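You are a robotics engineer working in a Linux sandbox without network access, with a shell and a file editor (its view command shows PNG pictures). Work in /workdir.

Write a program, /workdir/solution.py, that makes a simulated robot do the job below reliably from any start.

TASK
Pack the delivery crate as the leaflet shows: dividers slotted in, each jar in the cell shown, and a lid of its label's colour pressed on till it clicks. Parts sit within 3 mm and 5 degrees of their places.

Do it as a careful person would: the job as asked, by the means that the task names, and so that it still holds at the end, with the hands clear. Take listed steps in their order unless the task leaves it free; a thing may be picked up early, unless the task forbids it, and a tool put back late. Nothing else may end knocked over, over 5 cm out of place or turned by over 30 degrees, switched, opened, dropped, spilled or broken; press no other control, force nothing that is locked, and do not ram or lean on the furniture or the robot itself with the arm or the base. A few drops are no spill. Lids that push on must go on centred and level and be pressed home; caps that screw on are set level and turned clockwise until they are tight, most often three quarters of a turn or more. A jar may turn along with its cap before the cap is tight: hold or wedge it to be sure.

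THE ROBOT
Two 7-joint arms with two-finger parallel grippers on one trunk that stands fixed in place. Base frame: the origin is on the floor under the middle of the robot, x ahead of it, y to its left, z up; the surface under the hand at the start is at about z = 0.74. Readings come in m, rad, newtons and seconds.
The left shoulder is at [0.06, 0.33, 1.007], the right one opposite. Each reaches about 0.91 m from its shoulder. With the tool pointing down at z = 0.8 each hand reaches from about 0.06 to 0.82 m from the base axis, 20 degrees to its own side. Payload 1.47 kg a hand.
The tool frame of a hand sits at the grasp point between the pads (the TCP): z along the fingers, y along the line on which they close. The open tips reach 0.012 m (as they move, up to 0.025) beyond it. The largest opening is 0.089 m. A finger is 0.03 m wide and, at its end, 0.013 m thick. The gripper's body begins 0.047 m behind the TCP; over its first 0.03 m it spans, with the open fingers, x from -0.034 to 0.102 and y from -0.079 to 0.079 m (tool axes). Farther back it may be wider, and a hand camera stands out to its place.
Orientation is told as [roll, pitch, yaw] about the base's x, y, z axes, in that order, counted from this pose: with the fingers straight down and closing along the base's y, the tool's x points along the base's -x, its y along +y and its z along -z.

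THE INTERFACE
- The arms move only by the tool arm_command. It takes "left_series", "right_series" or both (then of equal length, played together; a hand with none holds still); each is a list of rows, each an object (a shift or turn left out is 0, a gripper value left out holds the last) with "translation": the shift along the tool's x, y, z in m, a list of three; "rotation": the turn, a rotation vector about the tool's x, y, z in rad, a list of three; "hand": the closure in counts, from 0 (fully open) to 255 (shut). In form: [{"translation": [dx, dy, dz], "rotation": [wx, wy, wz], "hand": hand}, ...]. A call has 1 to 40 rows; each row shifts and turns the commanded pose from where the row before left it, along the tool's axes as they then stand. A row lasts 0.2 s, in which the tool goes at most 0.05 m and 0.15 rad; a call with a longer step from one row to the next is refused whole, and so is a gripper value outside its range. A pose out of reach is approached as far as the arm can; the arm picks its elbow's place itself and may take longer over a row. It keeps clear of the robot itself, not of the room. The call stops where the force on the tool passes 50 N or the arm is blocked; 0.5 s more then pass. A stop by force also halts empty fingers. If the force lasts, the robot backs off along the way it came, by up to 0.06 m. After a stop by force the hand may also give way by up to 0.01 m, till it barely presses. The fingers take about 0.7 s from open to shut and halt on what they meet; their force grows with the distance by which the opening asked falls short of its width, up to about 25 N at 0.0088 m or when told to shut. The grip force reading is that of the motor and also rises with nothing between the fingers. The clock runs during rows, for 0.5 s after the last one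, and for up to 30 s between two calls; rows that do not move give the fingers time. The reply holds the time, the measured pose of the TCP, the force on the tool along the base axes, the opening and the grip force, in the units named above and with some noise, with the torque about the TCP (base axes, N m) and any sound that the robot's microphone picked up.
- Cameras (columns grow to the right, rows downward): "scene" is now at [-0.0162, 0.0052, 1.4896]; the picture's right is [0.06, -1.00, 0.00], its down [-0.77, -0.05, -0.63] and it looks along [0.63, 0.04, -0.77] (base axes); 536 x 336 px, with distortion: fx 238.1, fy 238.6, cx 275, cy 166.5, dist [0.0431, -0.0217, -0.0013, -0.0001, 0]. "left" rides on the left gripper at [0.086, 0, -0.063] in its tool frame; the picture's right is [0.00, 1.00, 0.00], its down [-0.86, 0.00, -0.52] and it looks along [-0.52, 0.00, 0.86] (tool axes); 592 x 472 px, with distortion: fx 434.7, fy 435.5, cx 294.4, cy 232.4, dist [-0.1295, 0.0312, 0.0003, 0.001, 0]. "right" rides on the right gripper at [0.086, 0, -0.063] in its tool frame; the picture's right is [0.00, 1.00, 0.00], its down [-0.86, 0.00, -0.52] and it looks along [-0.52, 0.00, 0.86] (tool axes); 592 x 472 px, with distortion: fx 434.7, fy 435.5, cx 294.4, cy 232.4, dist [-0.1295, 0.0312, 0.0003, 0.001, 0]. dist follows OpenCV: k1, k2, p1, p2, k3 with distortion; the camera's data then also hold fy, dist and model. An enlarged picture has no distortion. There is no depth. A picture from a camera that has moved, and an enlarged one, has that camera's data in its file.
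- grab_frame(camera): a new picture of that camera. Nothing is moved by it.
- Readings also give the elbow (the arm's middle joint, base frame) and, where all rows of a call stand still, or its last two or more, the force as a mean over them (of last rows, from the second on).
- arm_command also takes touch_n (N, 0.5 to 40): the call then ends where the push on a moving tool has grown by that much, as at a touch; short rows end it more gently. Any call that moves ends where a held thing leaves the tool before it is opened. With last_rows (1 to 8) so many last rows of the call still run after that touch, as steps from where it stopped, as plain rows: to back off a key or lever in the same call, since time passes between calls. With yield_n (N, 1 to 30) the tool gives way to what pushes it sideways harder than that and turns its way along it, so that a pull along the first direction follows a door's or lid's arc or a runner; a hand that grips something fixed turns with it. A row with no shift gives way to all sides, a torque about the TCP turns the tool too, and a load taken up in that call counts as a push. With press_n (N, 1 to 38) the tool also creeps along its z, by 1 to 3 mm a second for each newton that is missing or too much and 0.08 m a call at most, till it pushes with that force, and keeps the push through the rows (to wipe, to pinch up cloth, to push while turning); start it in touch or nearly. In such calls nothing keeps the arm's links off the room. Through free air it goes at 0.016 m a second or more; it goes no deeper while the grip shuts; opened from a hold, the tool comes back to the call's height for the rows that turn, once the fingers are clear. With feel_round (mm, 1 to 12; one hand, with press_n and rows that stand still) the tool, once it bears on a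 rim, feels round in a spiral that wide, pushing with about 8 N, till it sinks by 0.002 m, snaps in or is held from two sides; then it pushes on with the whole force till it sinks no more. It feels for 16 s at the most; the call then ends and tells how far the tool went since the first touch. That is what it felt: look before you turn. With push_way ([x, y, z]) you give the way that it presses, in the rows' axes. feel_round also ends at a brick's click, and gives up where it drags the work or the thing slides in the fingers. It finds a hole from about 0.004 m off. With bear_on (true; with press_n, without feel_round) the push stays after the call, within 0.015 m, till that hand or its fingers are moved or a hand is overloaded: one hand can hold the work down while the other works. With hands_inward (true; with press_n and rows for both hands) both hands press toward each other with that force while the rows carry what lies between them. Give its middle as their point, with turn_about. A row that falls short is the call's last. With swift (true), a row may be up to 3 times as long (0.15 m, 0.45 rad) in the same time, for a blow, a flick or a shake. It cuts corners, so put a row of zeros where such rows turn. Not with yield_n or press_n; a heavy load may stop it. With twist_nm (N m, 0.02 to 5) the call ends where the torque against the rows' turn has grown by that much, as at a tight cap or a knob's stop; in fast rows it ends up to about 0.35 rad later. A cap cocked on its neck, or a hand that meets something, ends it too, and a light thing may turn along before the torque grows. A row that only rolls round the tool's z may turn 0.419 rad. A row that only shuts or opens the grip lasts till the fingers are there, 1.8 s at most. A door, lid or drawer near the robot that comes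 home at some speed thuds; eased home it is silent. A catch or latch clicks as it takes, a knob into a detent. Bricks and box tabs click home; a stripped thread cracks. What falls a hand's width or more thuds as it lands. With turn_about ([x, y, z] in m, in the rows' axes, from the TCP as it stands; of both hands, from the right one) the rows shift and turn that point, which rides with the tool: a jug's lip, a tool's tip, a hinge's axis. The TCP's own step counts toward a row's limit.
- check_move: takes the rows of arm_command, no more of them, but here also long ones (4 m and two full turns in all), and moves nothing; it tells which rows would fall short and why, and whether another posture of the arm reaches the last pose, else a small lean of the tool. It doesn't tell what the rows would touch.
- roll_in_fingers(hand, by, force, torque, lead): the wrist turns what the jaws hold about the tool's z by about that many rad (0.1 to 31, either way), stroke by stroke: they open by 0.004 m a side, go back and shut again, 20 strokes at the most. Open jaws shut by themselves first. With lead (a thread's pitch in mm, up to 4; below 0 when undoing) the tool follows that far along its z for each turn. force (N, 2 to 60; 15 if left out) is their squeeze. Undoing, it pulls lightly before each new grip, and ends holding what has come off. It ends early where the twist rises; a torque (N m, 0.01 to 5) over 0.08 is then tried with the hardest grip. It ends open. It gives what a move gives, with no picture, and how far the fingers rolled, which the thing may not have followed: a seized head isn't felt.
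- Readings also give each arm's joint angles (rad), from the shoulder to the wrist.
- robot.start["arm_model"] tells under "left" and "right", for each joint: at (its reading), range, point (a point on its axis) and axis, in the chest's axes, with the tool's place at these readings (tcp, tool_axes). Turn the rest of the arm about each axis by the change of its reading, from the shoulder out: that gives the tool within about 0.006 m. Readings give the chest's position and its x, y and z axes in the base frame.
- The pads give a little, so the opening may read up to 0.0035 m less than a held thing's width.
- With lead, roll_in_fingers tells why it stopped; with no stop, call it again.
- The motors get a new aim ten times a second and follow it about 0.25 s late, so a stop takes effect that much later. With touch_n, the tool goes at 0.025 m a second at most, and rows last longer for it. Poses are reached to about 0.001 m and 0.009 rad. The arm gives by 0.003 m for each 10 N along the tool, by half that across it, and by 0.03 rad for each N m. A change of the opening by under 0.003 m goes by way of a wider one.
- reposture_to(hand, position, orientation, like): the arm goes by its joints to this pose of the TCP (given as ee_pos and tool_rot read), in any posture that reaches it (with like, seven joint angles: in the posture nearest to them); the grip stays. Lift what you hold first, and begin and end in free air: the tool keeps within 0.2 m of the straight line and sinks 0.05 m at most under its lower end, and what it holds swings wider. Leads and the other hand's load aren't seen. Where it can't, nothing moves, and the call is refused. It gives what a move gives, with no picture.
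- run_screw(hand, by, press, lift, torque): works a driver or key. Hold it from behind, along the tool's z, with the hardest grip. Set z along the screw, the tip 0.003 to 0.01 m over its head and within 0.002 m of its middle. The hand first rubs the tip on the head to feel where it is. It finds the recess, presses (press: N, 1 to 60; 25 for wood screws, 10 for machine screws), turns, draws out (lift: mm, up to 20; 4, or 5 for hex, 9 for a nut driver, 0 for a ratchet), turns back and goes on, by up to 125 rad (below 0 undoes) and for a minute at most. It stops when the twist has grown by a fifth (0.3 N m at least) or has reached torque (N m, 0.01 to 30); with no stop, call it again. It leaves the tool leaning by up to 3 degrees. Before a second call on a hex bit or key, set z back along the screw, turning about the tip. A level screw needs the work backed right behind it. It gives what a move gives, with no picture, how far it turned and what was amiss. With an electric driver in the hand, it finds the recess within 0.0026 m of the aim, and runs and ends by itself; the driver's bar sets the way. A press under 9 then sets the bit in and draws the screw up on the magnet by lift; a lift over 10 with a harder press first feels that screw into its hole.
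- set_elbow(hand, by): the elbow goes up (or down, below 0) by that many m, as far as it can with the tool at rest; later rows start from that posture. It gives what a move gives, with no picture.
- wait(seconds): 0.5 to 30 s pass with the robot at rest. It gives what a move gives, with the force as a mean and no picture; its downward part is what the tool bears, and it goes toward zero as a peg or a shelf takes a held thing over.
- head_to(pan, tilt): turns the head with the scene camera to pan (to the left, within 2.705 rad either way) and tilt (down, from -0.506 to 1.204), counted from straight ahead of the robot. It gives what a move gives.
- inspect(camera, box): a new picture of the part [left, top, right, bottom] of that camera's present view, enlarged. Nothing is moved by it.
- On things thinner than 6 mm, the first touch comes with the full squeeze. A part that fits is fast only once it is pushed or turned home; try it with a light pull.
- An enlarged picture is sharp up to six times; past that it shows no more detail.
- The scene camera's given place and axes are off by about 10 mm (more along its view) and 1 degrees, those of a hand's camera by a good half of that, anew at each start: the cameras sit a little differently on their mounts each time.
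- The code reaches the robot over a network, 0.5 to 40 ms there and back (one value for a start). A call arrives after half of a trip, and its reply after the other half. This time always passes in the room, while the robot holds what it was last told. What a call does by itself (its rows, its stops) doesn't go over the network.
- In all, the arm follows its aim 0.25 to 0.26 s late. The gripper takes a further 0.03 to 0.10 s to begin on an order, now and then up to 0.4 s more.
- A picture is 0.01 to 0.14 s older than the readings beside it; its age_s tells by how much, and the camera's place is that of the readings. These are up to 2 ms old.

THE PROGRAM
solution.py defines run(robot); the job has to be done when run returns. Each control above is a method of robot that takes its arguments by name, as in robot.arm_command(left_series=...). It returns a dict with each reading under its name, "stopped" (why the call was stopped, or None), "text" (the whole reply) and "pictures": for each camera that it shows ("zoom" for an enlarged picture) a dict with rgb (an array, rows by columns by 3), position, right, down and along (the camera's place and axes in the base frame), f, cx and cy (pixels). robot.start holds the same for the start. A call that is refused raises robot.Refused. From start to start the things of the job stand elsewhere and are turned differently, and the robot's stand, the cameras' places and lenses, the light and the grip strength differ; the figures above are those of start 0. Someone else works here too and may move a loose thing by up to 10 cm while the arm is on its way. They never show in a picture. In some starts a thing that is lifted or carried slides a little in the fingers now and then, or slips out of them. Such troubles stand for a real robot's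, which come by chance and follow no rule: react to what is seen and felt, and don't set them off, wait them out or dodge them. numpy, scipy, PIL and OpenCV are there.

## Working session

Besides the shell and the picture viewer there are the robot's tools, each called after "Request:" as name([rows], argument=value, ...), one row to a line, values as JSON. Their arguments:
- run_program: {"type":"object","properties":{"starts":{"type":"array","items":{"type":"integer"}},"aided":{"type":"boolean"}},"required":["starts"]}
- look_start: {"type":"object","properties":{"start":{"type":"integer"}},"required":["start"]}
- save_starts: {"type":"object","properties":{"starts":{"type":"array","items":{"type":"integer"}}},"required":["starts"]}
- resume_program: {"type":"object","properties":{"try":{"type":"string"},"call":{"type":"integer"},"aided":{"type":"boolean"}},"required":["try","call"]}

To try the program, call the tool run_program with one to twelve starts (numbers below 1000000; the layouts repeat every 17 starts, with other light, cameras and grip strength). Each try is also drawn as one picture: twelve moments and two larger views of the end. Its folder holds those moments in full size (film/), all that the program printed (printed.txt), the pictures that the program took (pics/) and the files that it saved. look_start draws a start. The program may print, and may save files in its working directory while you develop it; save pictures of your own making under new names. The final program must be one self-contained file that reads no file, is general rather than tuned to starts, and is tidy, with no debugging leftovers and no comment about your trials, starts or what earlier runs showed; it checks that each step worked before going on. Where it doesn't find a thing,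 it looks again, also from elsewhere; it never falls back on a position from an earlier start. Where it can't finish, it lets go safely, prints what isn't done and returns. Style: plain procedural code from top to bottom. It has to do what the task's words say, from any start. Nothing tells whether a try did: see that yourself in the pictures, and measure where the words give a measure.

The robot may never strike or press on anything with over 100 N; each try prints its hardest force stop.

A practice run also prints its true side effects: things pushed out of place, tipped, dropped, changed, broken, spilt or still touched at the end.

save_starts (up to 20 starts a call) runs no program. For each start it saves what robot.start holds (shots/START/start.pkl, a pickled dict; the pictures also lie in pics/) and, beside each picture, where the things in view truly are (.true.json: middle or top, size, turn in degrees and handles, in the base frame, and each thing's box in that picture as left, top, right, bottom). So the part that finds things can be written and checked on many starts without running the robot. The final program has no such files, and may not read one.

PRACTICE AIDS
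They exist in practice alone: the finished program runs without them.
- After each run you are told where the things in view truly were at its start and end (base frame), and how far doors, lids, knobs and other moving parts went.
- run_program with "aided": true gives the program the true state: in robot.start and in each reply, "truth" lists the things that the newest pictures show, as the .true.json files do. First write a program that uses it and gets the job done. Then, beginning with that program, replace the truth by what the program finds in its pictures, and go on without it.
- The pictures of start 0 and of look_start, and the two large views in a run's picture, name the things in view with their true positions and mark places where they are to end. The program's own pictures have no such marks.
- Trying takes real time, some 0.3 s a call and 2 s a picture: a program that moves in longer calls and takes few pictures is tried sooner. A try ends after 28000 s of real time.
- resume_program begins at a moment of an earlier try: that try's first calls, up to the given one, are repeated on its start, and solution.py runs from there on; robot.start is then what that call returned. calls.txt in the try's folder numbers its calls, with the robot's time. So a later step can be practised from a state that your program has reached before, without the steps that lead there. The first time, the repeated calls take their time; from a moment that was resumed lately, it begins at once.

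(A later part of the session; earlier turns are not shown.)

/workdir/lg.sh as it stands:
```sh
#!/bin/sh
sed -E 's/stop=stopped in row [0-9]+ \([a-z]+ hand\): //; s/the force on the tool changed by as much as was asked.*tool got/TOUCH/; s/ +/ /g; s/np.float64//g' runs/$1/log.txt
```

```bash
cd /workdir; wc -l src/*.py; ./lg.sh 020_start175 | head -150
```

```text
   145 src/10_base.py
   133 src/20_pictures.py
   144 src/30_fit.py
   140 src/35_shapes.py
   215 src/40_find.py
   308 src/45_plan.py
   180 src/50_motion.py
   163 src/60_track.py
   105 src/62_stray.py
   153 src/65_survey.py
   219 src/70_take.py
   122 src/75_put.py
   139 src/80_run.py
  2166 total
 41.6 #17 short [ 1.46 2.31 2.61 -0.03 0.01 -0.04] [0.45, -0.902, -0.723, 2.279, -0.546, 1.613, -1.648]
 50.5 #21 short [ 1.24 -1.35 -2.57 -0.24 -0.05 -0.42] [-0.061, 0.424, 0.976, 1.55, -0.36, 1.36, -0.614]
 69.6 #33 short [-1.5 2.09 2.33 -0.02 0.05 -0.06] [0.497, -0.949, -0.73, 2.292, -0.574, 1.642, -1.599]
 73.1 #36 cal [466.46 39.91 739.92 0. 0. -88.22] [0.96 0.97 0.96 0.92 0.9 0.97 0.95 0.98 0.94 0.97 0.34]
 73.1 #36 TROUBLE the cameras do not agree about the crate None 
 114.7 #39 short [ 2.93 -0.01 1.64 -0.14 0.01 0.47] [-0.195, 0.33, 1.014, 1.642, -0.284, 1.33, -0.7]
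 133.9 #51 short [ 2.82 0.23 -2. -0.15 0.15 -0.01] [0.454, -0.901, -0.728, 2.29, -0.546, 1.604, -1.641]
 154.9 #63 short [ 0.49 2.99 -0.77 -0.03 -0.15 0.02] [0.356, 0.124, 0.672, 2.058, -0.723, 1.004, 1.775]
 162.6 #68 cal [466.38 39.83 739.93 0. 0. -88.18] [0.96 0.92 0.98 0.9 0.69 0.97 0.97 0.95 0.95 0.96 0.37]
 162.6 #68 TROUBLE the cameras do not agree about the crate None 
 227.5 #83 short [-2.24 2.3 0.63 0.1 0.04 0.18] [-0.073, 0.435, 1.011, 1.541, -0.372, 1.372, -0.607]
 247.2 #96 cal [466.32 39.78 739.93 0. 0. -88.09] [0.96 0.93 0.97 0.89 0.83 0.97 0.97 0.98 0.94 0.97 0.34]
 247.2 #96 TROUBLE the cameras do not agree about the crate None 
 330.4 #121 short [ 0.66 2.45 2.78 -0.2 0.01 -0.16] [0.485, -0.932, -0.723, 2.29, -0.564, 1.63, -1.606]
 333.8 #124 cal [466.41 39.91 739.94 0. 0. -88.21] [0.96 0.95 0.96 0.93 0.84 0.97 0.97 0.98 0.94 0.97 0.74]
 333.8 #124 dots 0.18448961 0.0781854
 333.8 #125 plan ['yellow', 'red', 'green', 'blue', 'green', 'yellow', 'blue', 'red'] [845.05 64.09 742. -22.66 23.33 -89.49]
 333.8 #126 rack [586.13 54.06 746.46 0.31 -0.32 -86.71] 0.8046875
 333.8 #127 crate [0. 0.15 0.02] [0.75]
 333.8 #127 rack moved? [ 0. 0. 0. -0. -0. 0.] 0.7907706
 333.8 #127 thing long divider [-0.53 -0.34 -0.01 0. -0.01 -0.06] [0.63] z 746.4
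 333.8 #127 thing short divider [ 0.06 0.77 -0. 0. -0.03 -0.07] [0.61] z 746.7
 333.8 #127 thing short divider [ 0.31 0.92 0. -0. 0.01 -0.03] [0.7] z 747.0
 333.8 #127 moved [ 6.53 0.44 0.06 0. -0.03 -0.05] [0.73] [0.57]
 333.8 #127 thing short divider [ 7.51 1.57 0.07 0. -0.02 -0.01] [0.73] z 747.3
 333.8 #128 tray left [563.35 354.39 740. 0. -0. 1.72] 0.63
 333.8 #129 tray right [ 559.89 -244.73 740. -0. 0. -2.23] 0.61
 409.1 #135 short [-3.35 -1.95 0.45 -0.1 -0.22 -0.15] [-0.646, -0.609, -0.021, 2.342, -0.009, 1.407, -2.234]
 419.3 #141 found lid blue 0.99 [669. -79.]
 419.3 #141 found lid green 0.96 [ 492. -454.]
 419.3 #141 found lid red 0.93 [ 609. -265.]
 419.3 #141 found lid blue 0.91 [ 516. -241.]
 419.3 #141 found lid red 0.91 [ 768. -109.]
 419.3 #141 found lid yellow 0.91 [ 435. -178.]
 419.3 #141 found lid yellow 0.90 [ 636. -346.]
 419.3 #141 found lid green 0.82 [ 462. -343.]
 419.3 #141 found lid green 0.70 [783. 143.]
 419.3 #141 found jar blue 0.84 [645. 344.]
 419.3 #141 found jar red 0.78 [687. 560.]
 419.3 #141 found jar red 0.73 [522. 359.]
 419.3 #141 found jar yellow 0.69 [825. 326.]
 419.3 #141 found jar blue 0.64 [552. 257.]
 419.3 #141 found jar yellow 0.64 [597. 443.]
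 419.3 #141 found jar green 0.58 [774. 143.]
 419.3 #141 found jar yellow 0.56 [699. -97.]
 419.3 #141 found jar green 0.50 [459. 452.]
 419.3 #141 found jar red 0.47 [969. 527.]
 419.3 #141 tray [-4.05 2.38 1.34] [0.73 0.45 0. 0.36 0.27 0. 0. ]
 419.3 #141 tray [-5. -7.16 1.51] [0.59 0. 0.39 0. 0. 0.51 0.28]
 419.3 #141 stray places long divider [820. 408.] [895. 575.] [810. 461.] [628. 46.] [346. 334.] [804. 478.] [936. 411.] [818. 470.] [586. 54.]
 419.3 #141 stray places short divider [820. 408.] [895. 575.] [810. 461.] [628. 46.] [340. 245.] [346. 334.] [804. 478.] [578. 177.] [936. 411.] [818. 470.] [622. 56.]
 419.3 #141 stray places short divider [820. 408.] [895. 575.] [810. 461.] [628. 46.] [340. 245.] [346. 334.] [804. 478.] [578. 177.] [936. 411.] [818. 470.] [658. 58.]
 457.7 #150 tray [-3.08 0.01 -3.09] [0. 0.98 0.33 0. 0. ]
 457.7 #150 tray [-1.12 -0.72 0.43] [0.67 0.21 0. 0.6 0.66]
 457.7 #150 stray long divider [ 587.52 32.41 787.6 130.63 -123.74 0.24] [0.63 0.71 0.66 0.61 0.8 ] 0.68
 457.7 #150 stray long divider [587.56 32.23 745.67 -0.13 -0.16 -86.89] [0.54 0.66 0.54 0.53 0.76] 0.61
 457.7 #150 grasp long divider None left [581.19 149.23 786.28] lean 0 yaw 93 room 8.0
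 488.7 #157 shut [-0.53 0.52 -0.53] stop=None F=[0.19, 0.23, -0.12] T=[0.03, -0.03, -0.01] w=6.0 g=27 
 491.0 #158 meet left [429.96 32.33 878.98 88.41 -35.05 25.09] [518.27 -19.88 948.63 -84.16 -25.02 -34.52]
 502.9 #164 held [ 2.08 0.67 -1.37 -0.05 0.02 -0.08] [0.84 0.76]
 518.9 #169 shut [-0.52 -0.6 0.22] stop=None F=[-0.21, 0.04, 0.43] T=[0.03, 0.09, 0.08] w=6.0 g=27 
 534.5 #176 crate [0.04 0.02 0. ] [0.86 0.7 ]
 538.0 #180 try 0.0 0 [ 0.12 0.31 31.98 -0.29 -0.15 -0.25]
 539.3 #181 at 0.038 [ 0.12 0.31 31.98] False -0.03 F=[-0.1, -0.19, 0.04] T=[0.03, -0.0
 542.7 #183 at 0.024 [-0.68 0.41 25.88] False 0.37 F=[0.29, 0.71, 2.15] T=[-0.37, -0.0
 549.2 #187 moved [ 0.18 -4.59 -3.31 1.76 0.03 0.02] [0.56] [0.4]
 549.2 #187 held [-6.61 -0.01 -2.49 -0. -1.65 0. ] [0.56]
 561.9 #192 crate [-0.03 -0.04 -0.03] [0.85 0.71]
 563.7 #194 try 0.0005 0 [ 0.25 -0.11 32.63 0.04 0.15 -0.02]
 565.0 #195 at 0.038 [ 0.25 -0.11 32.63] False -0.01 F=[0.04, -0.26, -0.05] T=[0.01, -0.
 568.6 #197 at 0.024 [ 0.45 -0.51 23.53] False -0.00 F=[-0.06, -0.03, 0.06] T=[0.0, 0.01
 573.7 #200 at 0.016 [ 0.35 0.29 17.63] True 0.04 F=[-0.02, 0.06, 0.39] T=[-0.04, 0.0
 580.3 #204 moved [ 0.32 -9.11 0. 0.02 0. -0.01] [0.62] [0.55]
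 580.3 #204 held [-9.57 -0.03 0.18 0. 0.31 0.01] [0.62]
 591.4 #209 crate [-0.1 -0.14 -0. ] [0.81 0.71]
 592.6 #210 try 0.0005 0.0005 [ 0.14 0.31 32.65 -0.14 0.01 -0.11]
 593.9 #211 at 0.038 [ 0.14 0.11 32.75] False 0.01 F=[0.11, 0.13, -0.13] T=[-0.01, 0.0
 597.5 #213 at 0.024 [ 0.04 -1.39 23.55] False -0.01 F=[0.14, -0.33, 0.43] T=[0.01, 0.01
 602.1 #216 at 0.016 [ 0.14 -0.29 16.55] False 0.23 F=[-0.19, 0.37, 0.89] T=[-0.23, 0.0
 608.6 #220 held [-1.42 0.01 -0.59 0.01 0.34 -0.03] [0.66]
 620.7 #225 crate [-0.02 0.2 -0.01] [0.9 0.7]
 622.0 #226 try 0.001 -0.0005 [ 0.02 0.05 32.39 -0.19 -0.1 -0.01]
 623.3 #227 at 0.038 [-0.18 -0.15 32.49] False -0.01 F=[-0.12, -0.1, 0.22] T=[0.01, -0.0
 626.9 #229 at 0.024 [-0.08 -0.25 23.89] False -0.03 F=[-0.14, -0.08, 0.06] T=[0.03, 0.0
 630.4 #231 at 0.016 [-0.08 -0.35 15.09] False -0.03 F=[-0.62, 0.14, -0.08] T=[0.03, 0.0
 634.2 #233 at 0.005 [ 0.12 -0.25 5.99] False 0.00 F=[-0.46, 0.06, -0.08] T=[0.0, -0.0
 638.0 #234 floor [ 0.12 0.35 -5.61] True
 645.3 #240 crate [-0.2 -0.09 -0.04] [0.87 0.72]
 645.3 #240 thing long divider [-0.11 -1.02 -0.65 -0.08 0.03 -0.02] [0.84 0.6 ] z 747.4
 645.3 #240 PLACED long divider None [-0.67 0.49 -0.59 0.12 -0.06] 1.0 0.1
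 652.6 #242 short [-0.3 -1.01 2.89 -0.46 0.02 0.06] [0.051, -0.712, -0.508, 2.316, -0.332, 1.473, -1.888]
 670.2 #253 tray [-0.13 0. -0.27] [0. 0.96 0.58 0. 0. ]
 670.2 #253 tray [0.12 0.02 0.11] [0.62 0.26 0. 0.41 0.66]
 670.2 #253 stray short divider [658.23 54.23 746.46 0.01 0.23 93.09] [0.53 0.89 0.8 0.79 0.91] 0.79
 670.2 #253 stray short divider [658.31 54.29 788.52 123.78 130.65 -0.33] [0.54 0.77 0.85 0.68 0.8 ] 0.73
 670.2 #253 TROUBLE there is no way to grip the short divider None 
 686.5 #255 crate [ 0.35 -0.05 0.06] [0.74]
 686.5 #255 thing short divider [ 0.22 -0.24 -0.01 0. -0.04 0.01] [0.74] z 747.3
 686.5 #256 tray left [563.72 354.45 740. 0. -0. 1.63] 0.66
 686.5 #257 tray right [ 559.88 -244.73 740. -0. 0. -2.23] 0.62
 700.1 #263 short [-3.92 -0.68 3. 0.05 -0.08 -0.09] [-0.133, -0.672, -0.391, 2.327, -0.243, 1.45, -1.986]
 707.9 #268 short [ 1.71 -1.51 -2.62 0.06 0.25 -0.45] [0.222, 0.756, -0.197, 0.738, 0.138, 1.66, -1.477]
 713.4 #271 found lid blue 0.99 [669. -79.]
 713.4 #271 found lid green 0.96 [ 492. -451.]
 713.4 #271 found lid red 0.93 [ 612. -265.]
 713.4 #271 found lid blue 0.91 [ 516. -238.]
 713.4 #271 found lid red 0.91 [ 768. -109.]
 713.4 #271 found lid yellow 0.90 [ 435. -178.]
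 713.4 #271 found lid yellow 0.90 [ 636. -346.]
 713.4 #271 found lid green 0.82 [ 462. -343.]
 713.4 #271 found lid green 0.72 [783. 143.]
 713.4 #271 found jar blue 0.85 [645. 344.]
 713.4 #271 found jar red 0.77 [687. 560.]
 713.4 #271 found jar red 0.74 [522. 359.]
 713.4 #271 found jar yellow 0.69 [825. 326.]
 713.4 #271 found jar blue 0.66 [552. 260.]
 713.4 #271 found jar yellow 0.63 [597. 443.]
 713.4 #271 found jar green 0.59 [774. 143.]
 713.4 #271 found jar yellow 0.58 [699. -97.]
 713.4 #271 found jar green 0.52 [459. 452.]
 713.4 #271 found jar red 0.47 [969. 524.]
 713.4 #271 tray [-4.47 2.32 1.34] [0.73 0.47 0. 0.36 0.26 0. 0. ]
 713.4 #271 tray [-5.13 -7.15 1.51] [0.59 0. 0.41 0. 0. 0.57 0.36]
 713.4 #271 stray places short divider [820. 408.] [895. 575.] [810. 461.] [333. 260.] [351. 353.] [804. 479.] [935. 411.] [818. 471.] [658. 54.]
 713.4 #271 stray places short divider [820. 408.] [895. 575.] [810. 461.] [333. 260.] [351. 353.] [804. 479.] [935. 411.] [818. 471.] [658. 58.]
 752.4 #280 tray [-3.6 -0.02 -2.67] [0. 1. 0.08 0. 0. ]
 752.4 #280 tray [-0.69 -0.84 0.41] [0.82 0.21 0. 0.93 0.58]
 752.4 #280 stray short divider [658.43 54.24 746.47 -0.1 0.06 93.08] [0.6 0.91 0.88 0.87 0.87] 0.83
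 752.4 #280 stray short divider [658.42 54.29 788.48 123.76 130.59 -0.11] [0.62 0.8 0.79 0.74 0.82] 0.75
 752.4 #280 TROUBLE there is no way to grip the short divider None 
 767.6 #283 crate [-0.07 0.01 0.01] [0.75]
 767.6 #283 rack moved? [-80.02 33.03 -0.01 0.02 0. -3. ] 0.7492459
 767.6 #283 thing short divider [ 0.04 -0.03 -0.01 0. -0.04 0.01] [0.73] z 747.3
 767.6 #284 tray left [563.37 354.38 740. 0. -0. 1.72] 0.62
 767.6 #285 tray right [ 559.86 -244.71 740. -0. 0. -2.23] 0.61
 801.9 #295 found lid blue 0.99 [669. -79.]
 801.9 #295 found lid green 0.96 [ 495. -451.]
 801.9 #295 found lid red 0.93 [ 615. -250.]
 801.9 #295 found lid red 0.91 [ 759. -115.]
 801.9 #295 found lid yellow 0.90 [ 435. -178.]
 801.9 #295 found lid yellow 0.90 [ 636. -346.]
 801.9 #295 found lid blue 0.90 [ 519. -238.]
 801.9 #295 found lid green 0.80 [ 462. -340.]
 801.9 #295 found lid green 0.73 [783. 143.]
 801.9 #295 found jar blue 0.85 [645. 344.]
 801.9 #295 found jar red 0.76 [687. 554.]
 801.9 #295 found jar red 0.74 [522. 359.]
 801.9 #295 found jar yellow 0.69 [825. 326.]
 801.9 #295 found jar blue 0.67 [552. 260.]
 801.9 #295 found jar yellow 0.63 [597. 443.]
```

```bash
cd /workdir; cat src/10_base.py src/20_pictures.py src/30_fit.py
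```

```text
"""Pack the delivery crate as its leaflet shows: dividers, then row by row the jars and their lids."""
import functools
import itertools

import cv2
import numpy as np
from scipy import ndimage, optimize, spatial
from scipy.spatial.transform import Rotation

# Sizes in metres. Every part has its origin in the middle of its foot, x along its length and z up.
TABLE = 0.74
TRAY_L, TRAY_W, TRAY_H, TRAY_FLOOR = 0.33, 0.27, 0.014, 0.004
CRATE_L, CRATE_W, CRATE_H, CRATE_FLOOR = 0.292, 0.152, 0.038, 0.008
WALL, LINER, LINER_H, SLOT, PITCH = 0.005, 0.004, 0.036, 0.0076, 0.070
LONG, SHORT, THICK, HIGH, NOTCH = 0.280, 0.140, 0.006, 0.042, 0.0215
RACK_FLOOR, RACK_PITCH, RAIL_ASIDE, RAIL_H = 0.006, 0.036, 0.045, 0.014
JAR_R, JAR_H, BAND_LOW, BAND_HIGH = 0.026, 0.078, 0.0305, 0.0605
NECK_R, NECK_Z, RIM_R, RIM_Z = 0.0237, 0.064, 0.0226, 0.0762
LID_R, LID_H, LID_SEAT = 0.0275, 0.014, 0.067
LEAFLET_W, LEAFLET_H, LEAFLET_LEAN = 0.42, 0.297, 0.51
PLAN_ASIDE, PLAN_UP, PLAN_PITCH = 0.101, 0.042, 0.032

RISE = 0.11  # at this height over the table a thing is clear of the tops of all others
ROOM = 0.008  # a hand that keeps this far from other things is well clear of them
ON_TABLE = [0.003, 0.003, 1e-5, 1e-5, 1e-5, 0.02]  # how freely a fit may shift and turn a thing that stands on the table
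JAMMED = 1.5  # a lid that pulls the hand down with more newtons than this is not free
WIDE_OPEN = 0.089
MEETING = (0.52, 0.0, 0.95)  # where the hands pass a part to each other
CAMERA_AT, CAMERA_TIP = np.array([0.0862, 0.0, -0.063]), 0.5431  # a hand camera's place in its tool frame
ELBOW_UP = [-0.67, -0.59, 0.0, 2.34, 0.0, 1.4, -2.24]  # a parked arm's joints, far from their limits

COLOURS = ("red", "yellow", "green", "blue")
DIVIDERS = ("long divider", "short divider")
SIDE = {"left": 1.0, "right": -1.0}
SHOULDER = {hand: np.array([0.06, side * 0.33, 1.007]) for hand, side in SIDE.items()}
OTHER = {"left": "right", "right": "left"}
DOWN = np.diag([-1.0, 1.0, -1.0])
UP = np.array([0.0, 0.0, 1.0])
DEG = np.pi / 180

# What the program knows: the last readings, the cameras' mounting errors and the things' poses.
known = {}


class Trouble(Exception):
    """A step did not work out."""


class Stuck(Trouble):
    """An arm could not follow its rows."""


# ---------------------------------------------------------------- poses

def rot(vector):
    return cv2.Rodrigues(np.asarray(vector, float))[0]


def rotvec(matrix):
    return Rotation.from_matrix(matrix).as_rotvec()


def frame(place=(0, 0, 0), axes=np.eye(3)):
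    pose = np.eye(4)
    pose[:3, :3], pose[:3, 3] = axes, place
    return pose


def flat(x, y, z, yaw=0.0):
    return frame((x, y, z), rot(UP * yaw))


def nudge(six):
    return frame(six[:3], rot(six[3:6]))


def shifted(pose, by):
    return frame(by) @ pose


def apply(pose, points):
    return np.asarray(points, float) @ pose[:3, :3].T + pose[:3, 3]


def inverse(pose):
    return np.linalg.inv(pose)


def yaw_of(pose):
    return np.arctan2(pose[1, 0], pose[0, 0])


def tilt_of(pose):
    return np.arccos(np.clip(pose[2, 2], -1, 1))


def wrap(angle, period=2 * np.pi):
    return (angle + period / 2) % period - period / 2


def heading(angle):
    return np.array([np.cos(angle), np.sin(angle), 0.0])


def unit(vectors):
    return vectors / np.maximum(np.linalg.norm(vectors, axis=-1, keepdims=True), 1e-12)


def upright(pose):
    return flat(*pose[:3, 3], yaw_of(pose))


def level_grid(low, high, cell, z):
    """The points of a level grid between two corners, by row and column."""
    return np.stack(np.meshgrid(np.arange(low[0], high[0], cell), np.arange(low[1], high[1], cell), [z]), -1)[:, :, 0]


def apart(a, b):
    """The level distance between two poses."""
    return np.linalg.norm(a[:2, 3] - b[:2, 3])


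def count_near(pose, others):
    return sum(apart(pose, other) < 0.03 for other in others)


def box(pose, low, high):
    """A box between two corners given in a pose's axes, as its middle's pose and half sizes."""
    low, high = np.array(low, float), np.array(high, float)
    return pose @ frame((low + high) / 2), np.abs(high - low) / 2


def beam(a, b, half):
    """A square box from one point to another."""
    along = unit(b - a)
    aside = unit(np.cross(along, (0.01, 0.02, 1)))
    return frame((a + b) / 2, np.c_[along, aside, np.cross(along, aside)]), np.array([np.linalg.norm(b - a) / 2 + half, half, half])


def points_in(boxes, step):
    """Points that fill the boxes to their corners."""
    grids = [np.meshgrid(*[np.linspace(-h, h, int(2 * h / step) + 2) for h in half]) for _, half in boxes]
    return np.vstack([apply(pose, np.reshape(grid, (3, -1)).T) for (pose, _), grid in zip(boxes, grids)])


# ---------------------------------------------------------------- pictures

def make_view(picture, camera, reading):
    """A picture with its camera's data and the hands' poses at that moment."""
    u, _, vt = np.linalg.svd(np.array([picture["right"], picture["down"], picture["along"]]).T)
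    view = {"camera": camera, "pose": frame(picture["position"], u @ vt),
            "rgb": cv2.GaussianBlur((picture["rgb"].astype(np.float32) / 255) ** 2, (0, 0), 0.7),
            "focal": np.array([picture["f"], picture.get("fy", picture["f"])]),
            "centre": np.array([picture["cx"], picture["cy"]]),
            "dist": np.array(picture.get("dist", np.zeros(5)), float),
            "tools": {hand: tool_in(reading, hand) for hand in SIDE},
            "widths": {hand: reading[hand + "_width"] for hand in SIDE},
            "elbows": {hand: np.array(reading[hand + "_elbow"]) for hand in SIDE}}
    if camera in SIDE:
        # A hand camera's data are finer than the tool's readings, and tell those readings' offset.
        tool = view["pose"] @ inverse(frame(CAMERA_AT, rot((0, -CAMERA_TIP, 0)) @ rot(UP * np.pi / 2)))
        read = view["tools"][camera]
        known["offset"][camera] += 0.3 * np.r_[tool[:3, 3] - read[:3, 3], rotvec(tool[:3, :3] @ read[:3, :3].T)]
        view["tools"][camera] = tool
    return view


def tool_in(reading, hand):
    offset = known["offset"][hand]
    axes = rot(offset[3:]) @ Rotation.from_euler("xyz", reading[hand + "_tool_rot"]).as_matrix() @ DOWN
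    return frame(reading[hand + "_ee_pos"] + offset[:3], axes)


def eye_of(view, mount=None):
    """The camera's pose, with its mounting error taken out."""
    return view["pose"] @ nudge(known["mount"][view["camera"]] if mount is None else mount)


def project(view, points, eye=None):
    q = apply(inverse(eye_of(view) if eye is None else eye), points)
    depth = np.maximum(q[..., 2], 1e-4)
    x, y = q[..., 0] / depth, q[..., 1] / depth
    k1, k2, p1, p2, _ = view["dist"]
    r = np.minimum(x * x + y * y, 2.0)
    gain = 1 + k1 * r + k2 * r * r
    bent = np.stack([x * gain + 2 * p1 * x * y + p2 * (r + 2 * x * x),
                     y * gain + 2 * p2 * x * y + p1 * (r + 2 * y * y)], -1)
    return bent * view["focal"] + view["centre"]


def on_level(view, pixels, z):
    """Where the pixels' rays meet the level z."""
    lens = np.array([[view["focal"][0], 0, view["centre"][0]], [0, view["focal"][1], view["centre"][1]], [0, 0, 1]])
    plain = cv2.undistortPoints(np.asarray(pixels, float).reshape(-1, 1, 2), lens, view["dist"]).reshape(-1, 2)
    eye = eye_of(view)
    rays = np.c_[plain, np.ones(len(plain))] @ eye[:3, :3].T
    return eye[:3, 3] + rays * ((z - eye[2, 3]) / np.minimum(rays[:, 2], -1e-3))[:, None]


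def in_picture(view, pixels, margin=3):
    rows, columns = view["rgb"].shape[:2]
    return ((pixels > margin) & (pixels < np.array([columns, rows]) - 1 - margin)).all(-1)


def sample(image, pixels):
    """The image's values at pixels given as an array of any shape."""
    spots = [pixels[..., 1], pixels[..., 0]]
    if image.ndim == 2:
        return ndimage.map_coordinates(image, spots, order=1, mode="nearest")
    return np.stack([sample(image[..., k], pixels) for k in range(image.shape[2])], -1)


def hidden(points, eye, boxes):
    """Which points lie behind one of the boxes, seen from the eye's place."""
    behind = np.zeros(len(points), bool)
    for pose, half in boxes:
        start = apply(inverse(pose), points)
        way = apply(inverse(pose), eye) - start
        way[np.abs(way) < 1e-9] = 1e-9
        a, b = (-half - start) / way, (half - start) / way
        behind |= np.maximum(np.minimum(a, b).max(1), 0) < np.minimum(np.maximum(a, b).min(1), 1)
    return behind


def finger_reach(width):
    """How far the finger tips stand beyond the TCP at an opening."""
    return np.interp(width, [0, 0.025, 0.05, 0.07, 0.089], [0.025, 0.025, 0.0225, 0.0185, 0.012])


def hand_boxes(tool, width, grow=0.0, shut=None):
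    """Body, camera, wrist, plug, fingers and knuckles of a hand, with the room that they sweep in shutting to a width."""
    shut = width if shut is None else shut
    tip, g = finger_reach(shut), np.full(3, grow)
    parts = [((-0.038, -0.079, -0.15), (0.038, 0.079, -0.047)), ((0.03, -0.045, -0.11), (0.105, 0.045, -0.047)),
             ((-0.055, -0.055, -0.29), (0.055, 0.055, -0.15)), ((-0.062, -0.03, -0.16), (-0.03, 0.03, -0.1))]
    for s in (-1, 1):
        parts.append(((-0.015, s * shut / 2, tip - 0.04), (0.015, s * (width / 2 + 0.013), tip)))
        parts.append(((-0.018, s * shut / 2, -0.06), (0.018, s * (width / 2 + 0.034), tip - 0.04)))
    return [box(tool, np.minimum(a, b) - g, np.maximum(a, b) + g) for a, b in parts]


def hands_in(view):
    """The boxes of the hands and arms that may cover something in a view."""
    boxes = []
    for hand in SIDE:
        tool, elbow = view["tools"][hand], view["elbows"][hand]
        parts = hand_boxes(tool, view["widths"][hand], 0.0015)
        arm = [beam(SHOULDER[hand], elbow, 0.07), beam(elbow, apply(tool, (0, 0, -0.27)), 0.06)]
        boxes += parts[4:] if hand == view["camera"] else parts + arm
    return boxes


def channel(view, name):
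    """An image in which the named kind of thing stands out. Its brightness is linear where edges must be exact."""
    if name not in view:
        light = view["rgb"].sum(-1) + 0.01
        r, g, b = np.moveaxis(np.sqrt(view["rgb"]), -1, 0)
        if name == "light":
            image = cv2.GaussianBlur(light, (0, 0), 3)
        elif name == "wood":
            image = 0.5 * light
        elif name == "any":
            image = view["rgb"] * np.array([0.8, 1.0, 1.4], np.float32)
        elif name == "glass":
            levels = np.log(view["rgb"] + 0.006)
            image = 0.15 * levels.mean(-1) - 0.3 * levels.std(-1)
        elif name == "board":
            image = np.clip(np.minimum(r - g - 1.1 * (g - b), 3.5 * (g - b) - (r - g)) / (r + g + b + 0.08) * 14, 0, 1)
        elif name.endswith(" tint"):
            image = {"red": r - g - 0.8 * np.abs(g - b), "yellow": np.minimum(g, r) - b - 0.5 * (r - g).clip(0),
                     "green": g - np.maximum(r, b), "blue": b - np.maximum(r, g)}[name.split()[0]] / (r + g + b + 0.08)
        else:
            image = {"red": 1.12 * r - g - 0.8 * np.abs(g - b), "yellow": 1.12 * np.minimum(g, r) - b - 0.5 * (r - g).clip(0),
                     "green": 1.12 * g - np.maximum(r, b), "blue": 1.12 * b - np.maximum(r, g)}[name] / np.sqrt(np.median(light))
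        view[name] = image
    return view[name]


# ---------------------------------------------------------------- fitting shapes to the edges in pictures
# A shape gives, for an eye's place in its own axes, the edge points that it shows, their
# tangents and the way into the face that they bound.

def line(a, b, inward, step=0.004, trim=0.001):
    a, b = np.array(a, float), np.array(b, float)
    length = np.linalg.norm(b - a)
    count = max(1, int(length / step))
    along = trim + (np.arange(count) + 0.5) / count * (length - 2 * trim)
    return np.c_[a + np.outer(along, unit(b - a)), np.tile(unit(b - a), (count, 1)), np.tile(inward, (count, 1))]


def edge_points(view, shape, pose, eye, blockers):
    """The shape's edge points that the view shows, with their pixels and inward normals."""
    edges = shape(apply(inverse(pose), eye[:3, 3]))
    points = apply(pose, edges[:, :3])
    pixels = project(view, points, eye)
    keep = in_picture(view, pixels)
    keep[keep] = ~hidden(points[keep], eye[:3, 3], hands_in(view) + list(blockers))
    edges, pixels = edges[keep], pixels[keep]
    along = project(view, apply(pose, edges[:, :3] + 1e-4 * edges[:, 3:6]), eye) - pixels
    inward = project(view, apply(pose, edges[:, :3] + 1e-4 * edges[:, 6:9]), eye) - pixels
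    normals = unit(along)[:, ::-1] * [1, -1]
    normals *= np.where((normals * inward).sum(1) < 0, -1, 1)[:, None]
    return edges[:, :3], pixels, normals


def rise(image, pixels, normals, gap):
    """How much the image rises along the normals; of an image with several layers, how much it changes."""
    change = sample(image, pixels + gap * normals) - sample(image, pixels - gap * normals)
    return change if image.ndim == 2 else np.linalg.norm(change, axis=-1)


def full_rise(view, name, pixels):
    """The rise that makes a clear edge at these pixels."""
    return 0.15 * sample(channel(view, "light"), pixels) if name in ("wood", "any") else np.full(pixels.shape[:-1], 0.05)


def nearest_edges(view, name, pixels, normals, reach):
    """For each point, the offset along its normal to the best edge within reach, and how clear that edge is."""
    offsets = np.arange(-reach - 1, reach + 1.01, 0.5)
    spots = pixels[:, None] + offsets[:, None] * normals[:, None]
    across = normals[:, None, ::-1] * [1, -1]
    profile = sum(rise(channel(view, name), spots + k * across, normals[:, None], 0.7) for k in (-1, 0, 1)) / 3
    peak = (profile[:, 1:-1] >= profile[:, :-2]) & (profile[:, 1:-1] > profile[:, 2:])
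    merit = np.where(peak, profile[:, 1:-1], 0) * np.exp(-0.5 * (offsets[1:-1] / (0.7 * reach)) ** 2)
    best, rows = merit.argmax(1) + 1, np.arange(len(pixels))
    a, b, c = profile[rows, best - 1], profile[rows, best], profile[rows, best + 1]
    fine = np.clip(0.5 * (a - c) / np.minimum(a - 2 * b + c, -1e-9), -0.5, 0.5)
    clear = np.clip(3 * b / full_rise(view, name, pixels) - 0.2, 0, 1)
    return offsets[best] + 0.5 * fine, np.where(merit.max(1) > 0, clear, 0)


def fit(sights, spread, reaches=(4, 2, 1.5), start=None):
    """Finds the numbers that lay shapes on the pictures' edges.

    A sight is (view, channel name, shape, place, blockers); place(numbers) gives the shape's and
    the camera's pose. spread tells how far from zero each number may be expected. Returns the
    numbers and, for each sight, the share of its points that lie on an edge.
    """
    spread = np.array(spread, float)
    x = np.zeros(len(spread)) if start is None else np.array(start, float)
    for reach in reaches:
        found = []
        for view, name, shape, place, blockers in sights:
            points, pixels, normals = edge_points(view, shape, *place(x), blockers)
            offsets, clear = nearest_edges(view, name, pixels, normals, reach)
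            found.append((points, pixels + offsets[:, None] * normals, normals, clear))

        def misses(numbers):
            parts = []
            for (view, _, _, place, _), (points, goals, normals, _) in zip(sights, found):
                pose, eye = place(numbers)
                parts.append(((project(view, apply(pose, points), eye) - goals) * normals).sum(1))
            return np.concatenate(parts)

        strength = np.concatenate([entry[3] for entry in found])
        miss = misses(x)
        change = np.array([(misses(x + step) - miss) / 1e-3 for step in np.diag(spread * 1e-3)]).T
        move = np.zeros(len(x))
        for scale in np.geomspace(reach, max(0.4, reach / 4), 6):
            weight = strength / (1 + ((miss + change @ move) / scale) ** 2) / 2
            move = np.linalg.solve(change.T @ (change * weight[:, None]) + np.eye(len(x)),
                                   -change.T @ (weight * miss) - x / spread)
        x = x + move * spread
    good = (np.abs(misses(x)) < 1.0) & (strength > 0.1)
    ends = np.cumsum([len(entry[0]) for entry in found])[:-1]
    return x, [part.sum() / max(len(part), 12) for part in np.split(good, ends)]


def match_scores(views, name, shape, pose, candidates, blockers=(), gap=1.5):
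    """For poses near a given one, how much the shape's edges stand out in the views, from 0 to 1."""
    candidates, total, count = np.array(candidates), 0, 0
    for view in views:
        eye = eye_of(view)
        points, _, normals = edge_points(view, shape, pose, eye, blockers)
        every = len(points) // 120 + 1
        points, normals = points[::every], normals[::every]
        pixels = project(view, np.einsum("kij,nj->kni", candidates[:, :3, :3], points) + candidates[:, None, :3, 3], eye)
        clear = np.tanh(rise(channel(view, name), pixels, normals, gap) / full_rise(view, name, pixels) / 1.5)
        total, count = total + (clear * in_picture(view, pixels)).sum(1), count + len(points)
    return total / max(count, 12)


def best_match(views, name, shape, pose, candidates, blockers=(), gap=1.5):
    """Of a pose and others near it, the one whose edges stand out most in the views."""
    candidates = [pose] + list(candidates)
    return candidates[match_scores(views, name, shape, pose, candidates, blockers, gap).argmax()]


def around(pose, far, step, turns=(0,)):
    """Poses on a level grid around a pose."""
    grid = np.arange(-far, far + step / 2, step)
    turned = [pose @ flat(0, 0, 0, turn) for turn in turns]
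    return [shifted(one, (x, y, 0)) for one in turned for x in grid for y in grid]


def refit(views, name, shape, pose, spread, blockers=(), reaches=(4, 2, 1.5), about=None):
    """A thing's pose fitted to the views, and each view's share of edge points.

    The spread is meant in the thing's own axes, or in those of the pose given as about.
    """
    about = pose if about is None else about
    eyes, within = [eye_of(view) for view in views], inverse(about) @ pose
    x, shares = fit([(view, name, shape, lambda x, eye=eye: (about @ nudge(x) @ within, eye), blockers)
                     for view, eye in zip(views, eyes)], spread, reaches)
    return about @ nudge(x) @ within, shares


def follow(views, name, shape, pose, spread, blockers, candidates, gap, about=None, starts=1):
    """Fits a thing where it was, or from the best few candidate poses if more of its edges show there."""
    best = refit(views, name, shape, pose, spread, blockers, (3, 2, 1.5), about)
    bar, candidates = np.mean(best[1]) + 0.04, np.array(candidates)
    scores = match_scores(views, name, shape, pose, candidates, blockers, gap)
    for _ in range(starts):
        start = candidates[scores.argmax()]
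        scores[(np.abs(candidates - start)[:, :3] < (0.06, 0.06, 0.06, 0.004)).all((1, 2))] = -1
        moved = refit(views, name, shape, start, spread, blockers, (2.5 * gap, 1.5 * gap, 2, 1.5), about)
        if np.mean(moved[1]) > bar:
            log('   moved', diff(moved[0], best[0]), np.array(moved[1]), np.array(best[1]))  #dev
            best, bar = moved, np.mean(moved[1])
    return best
```

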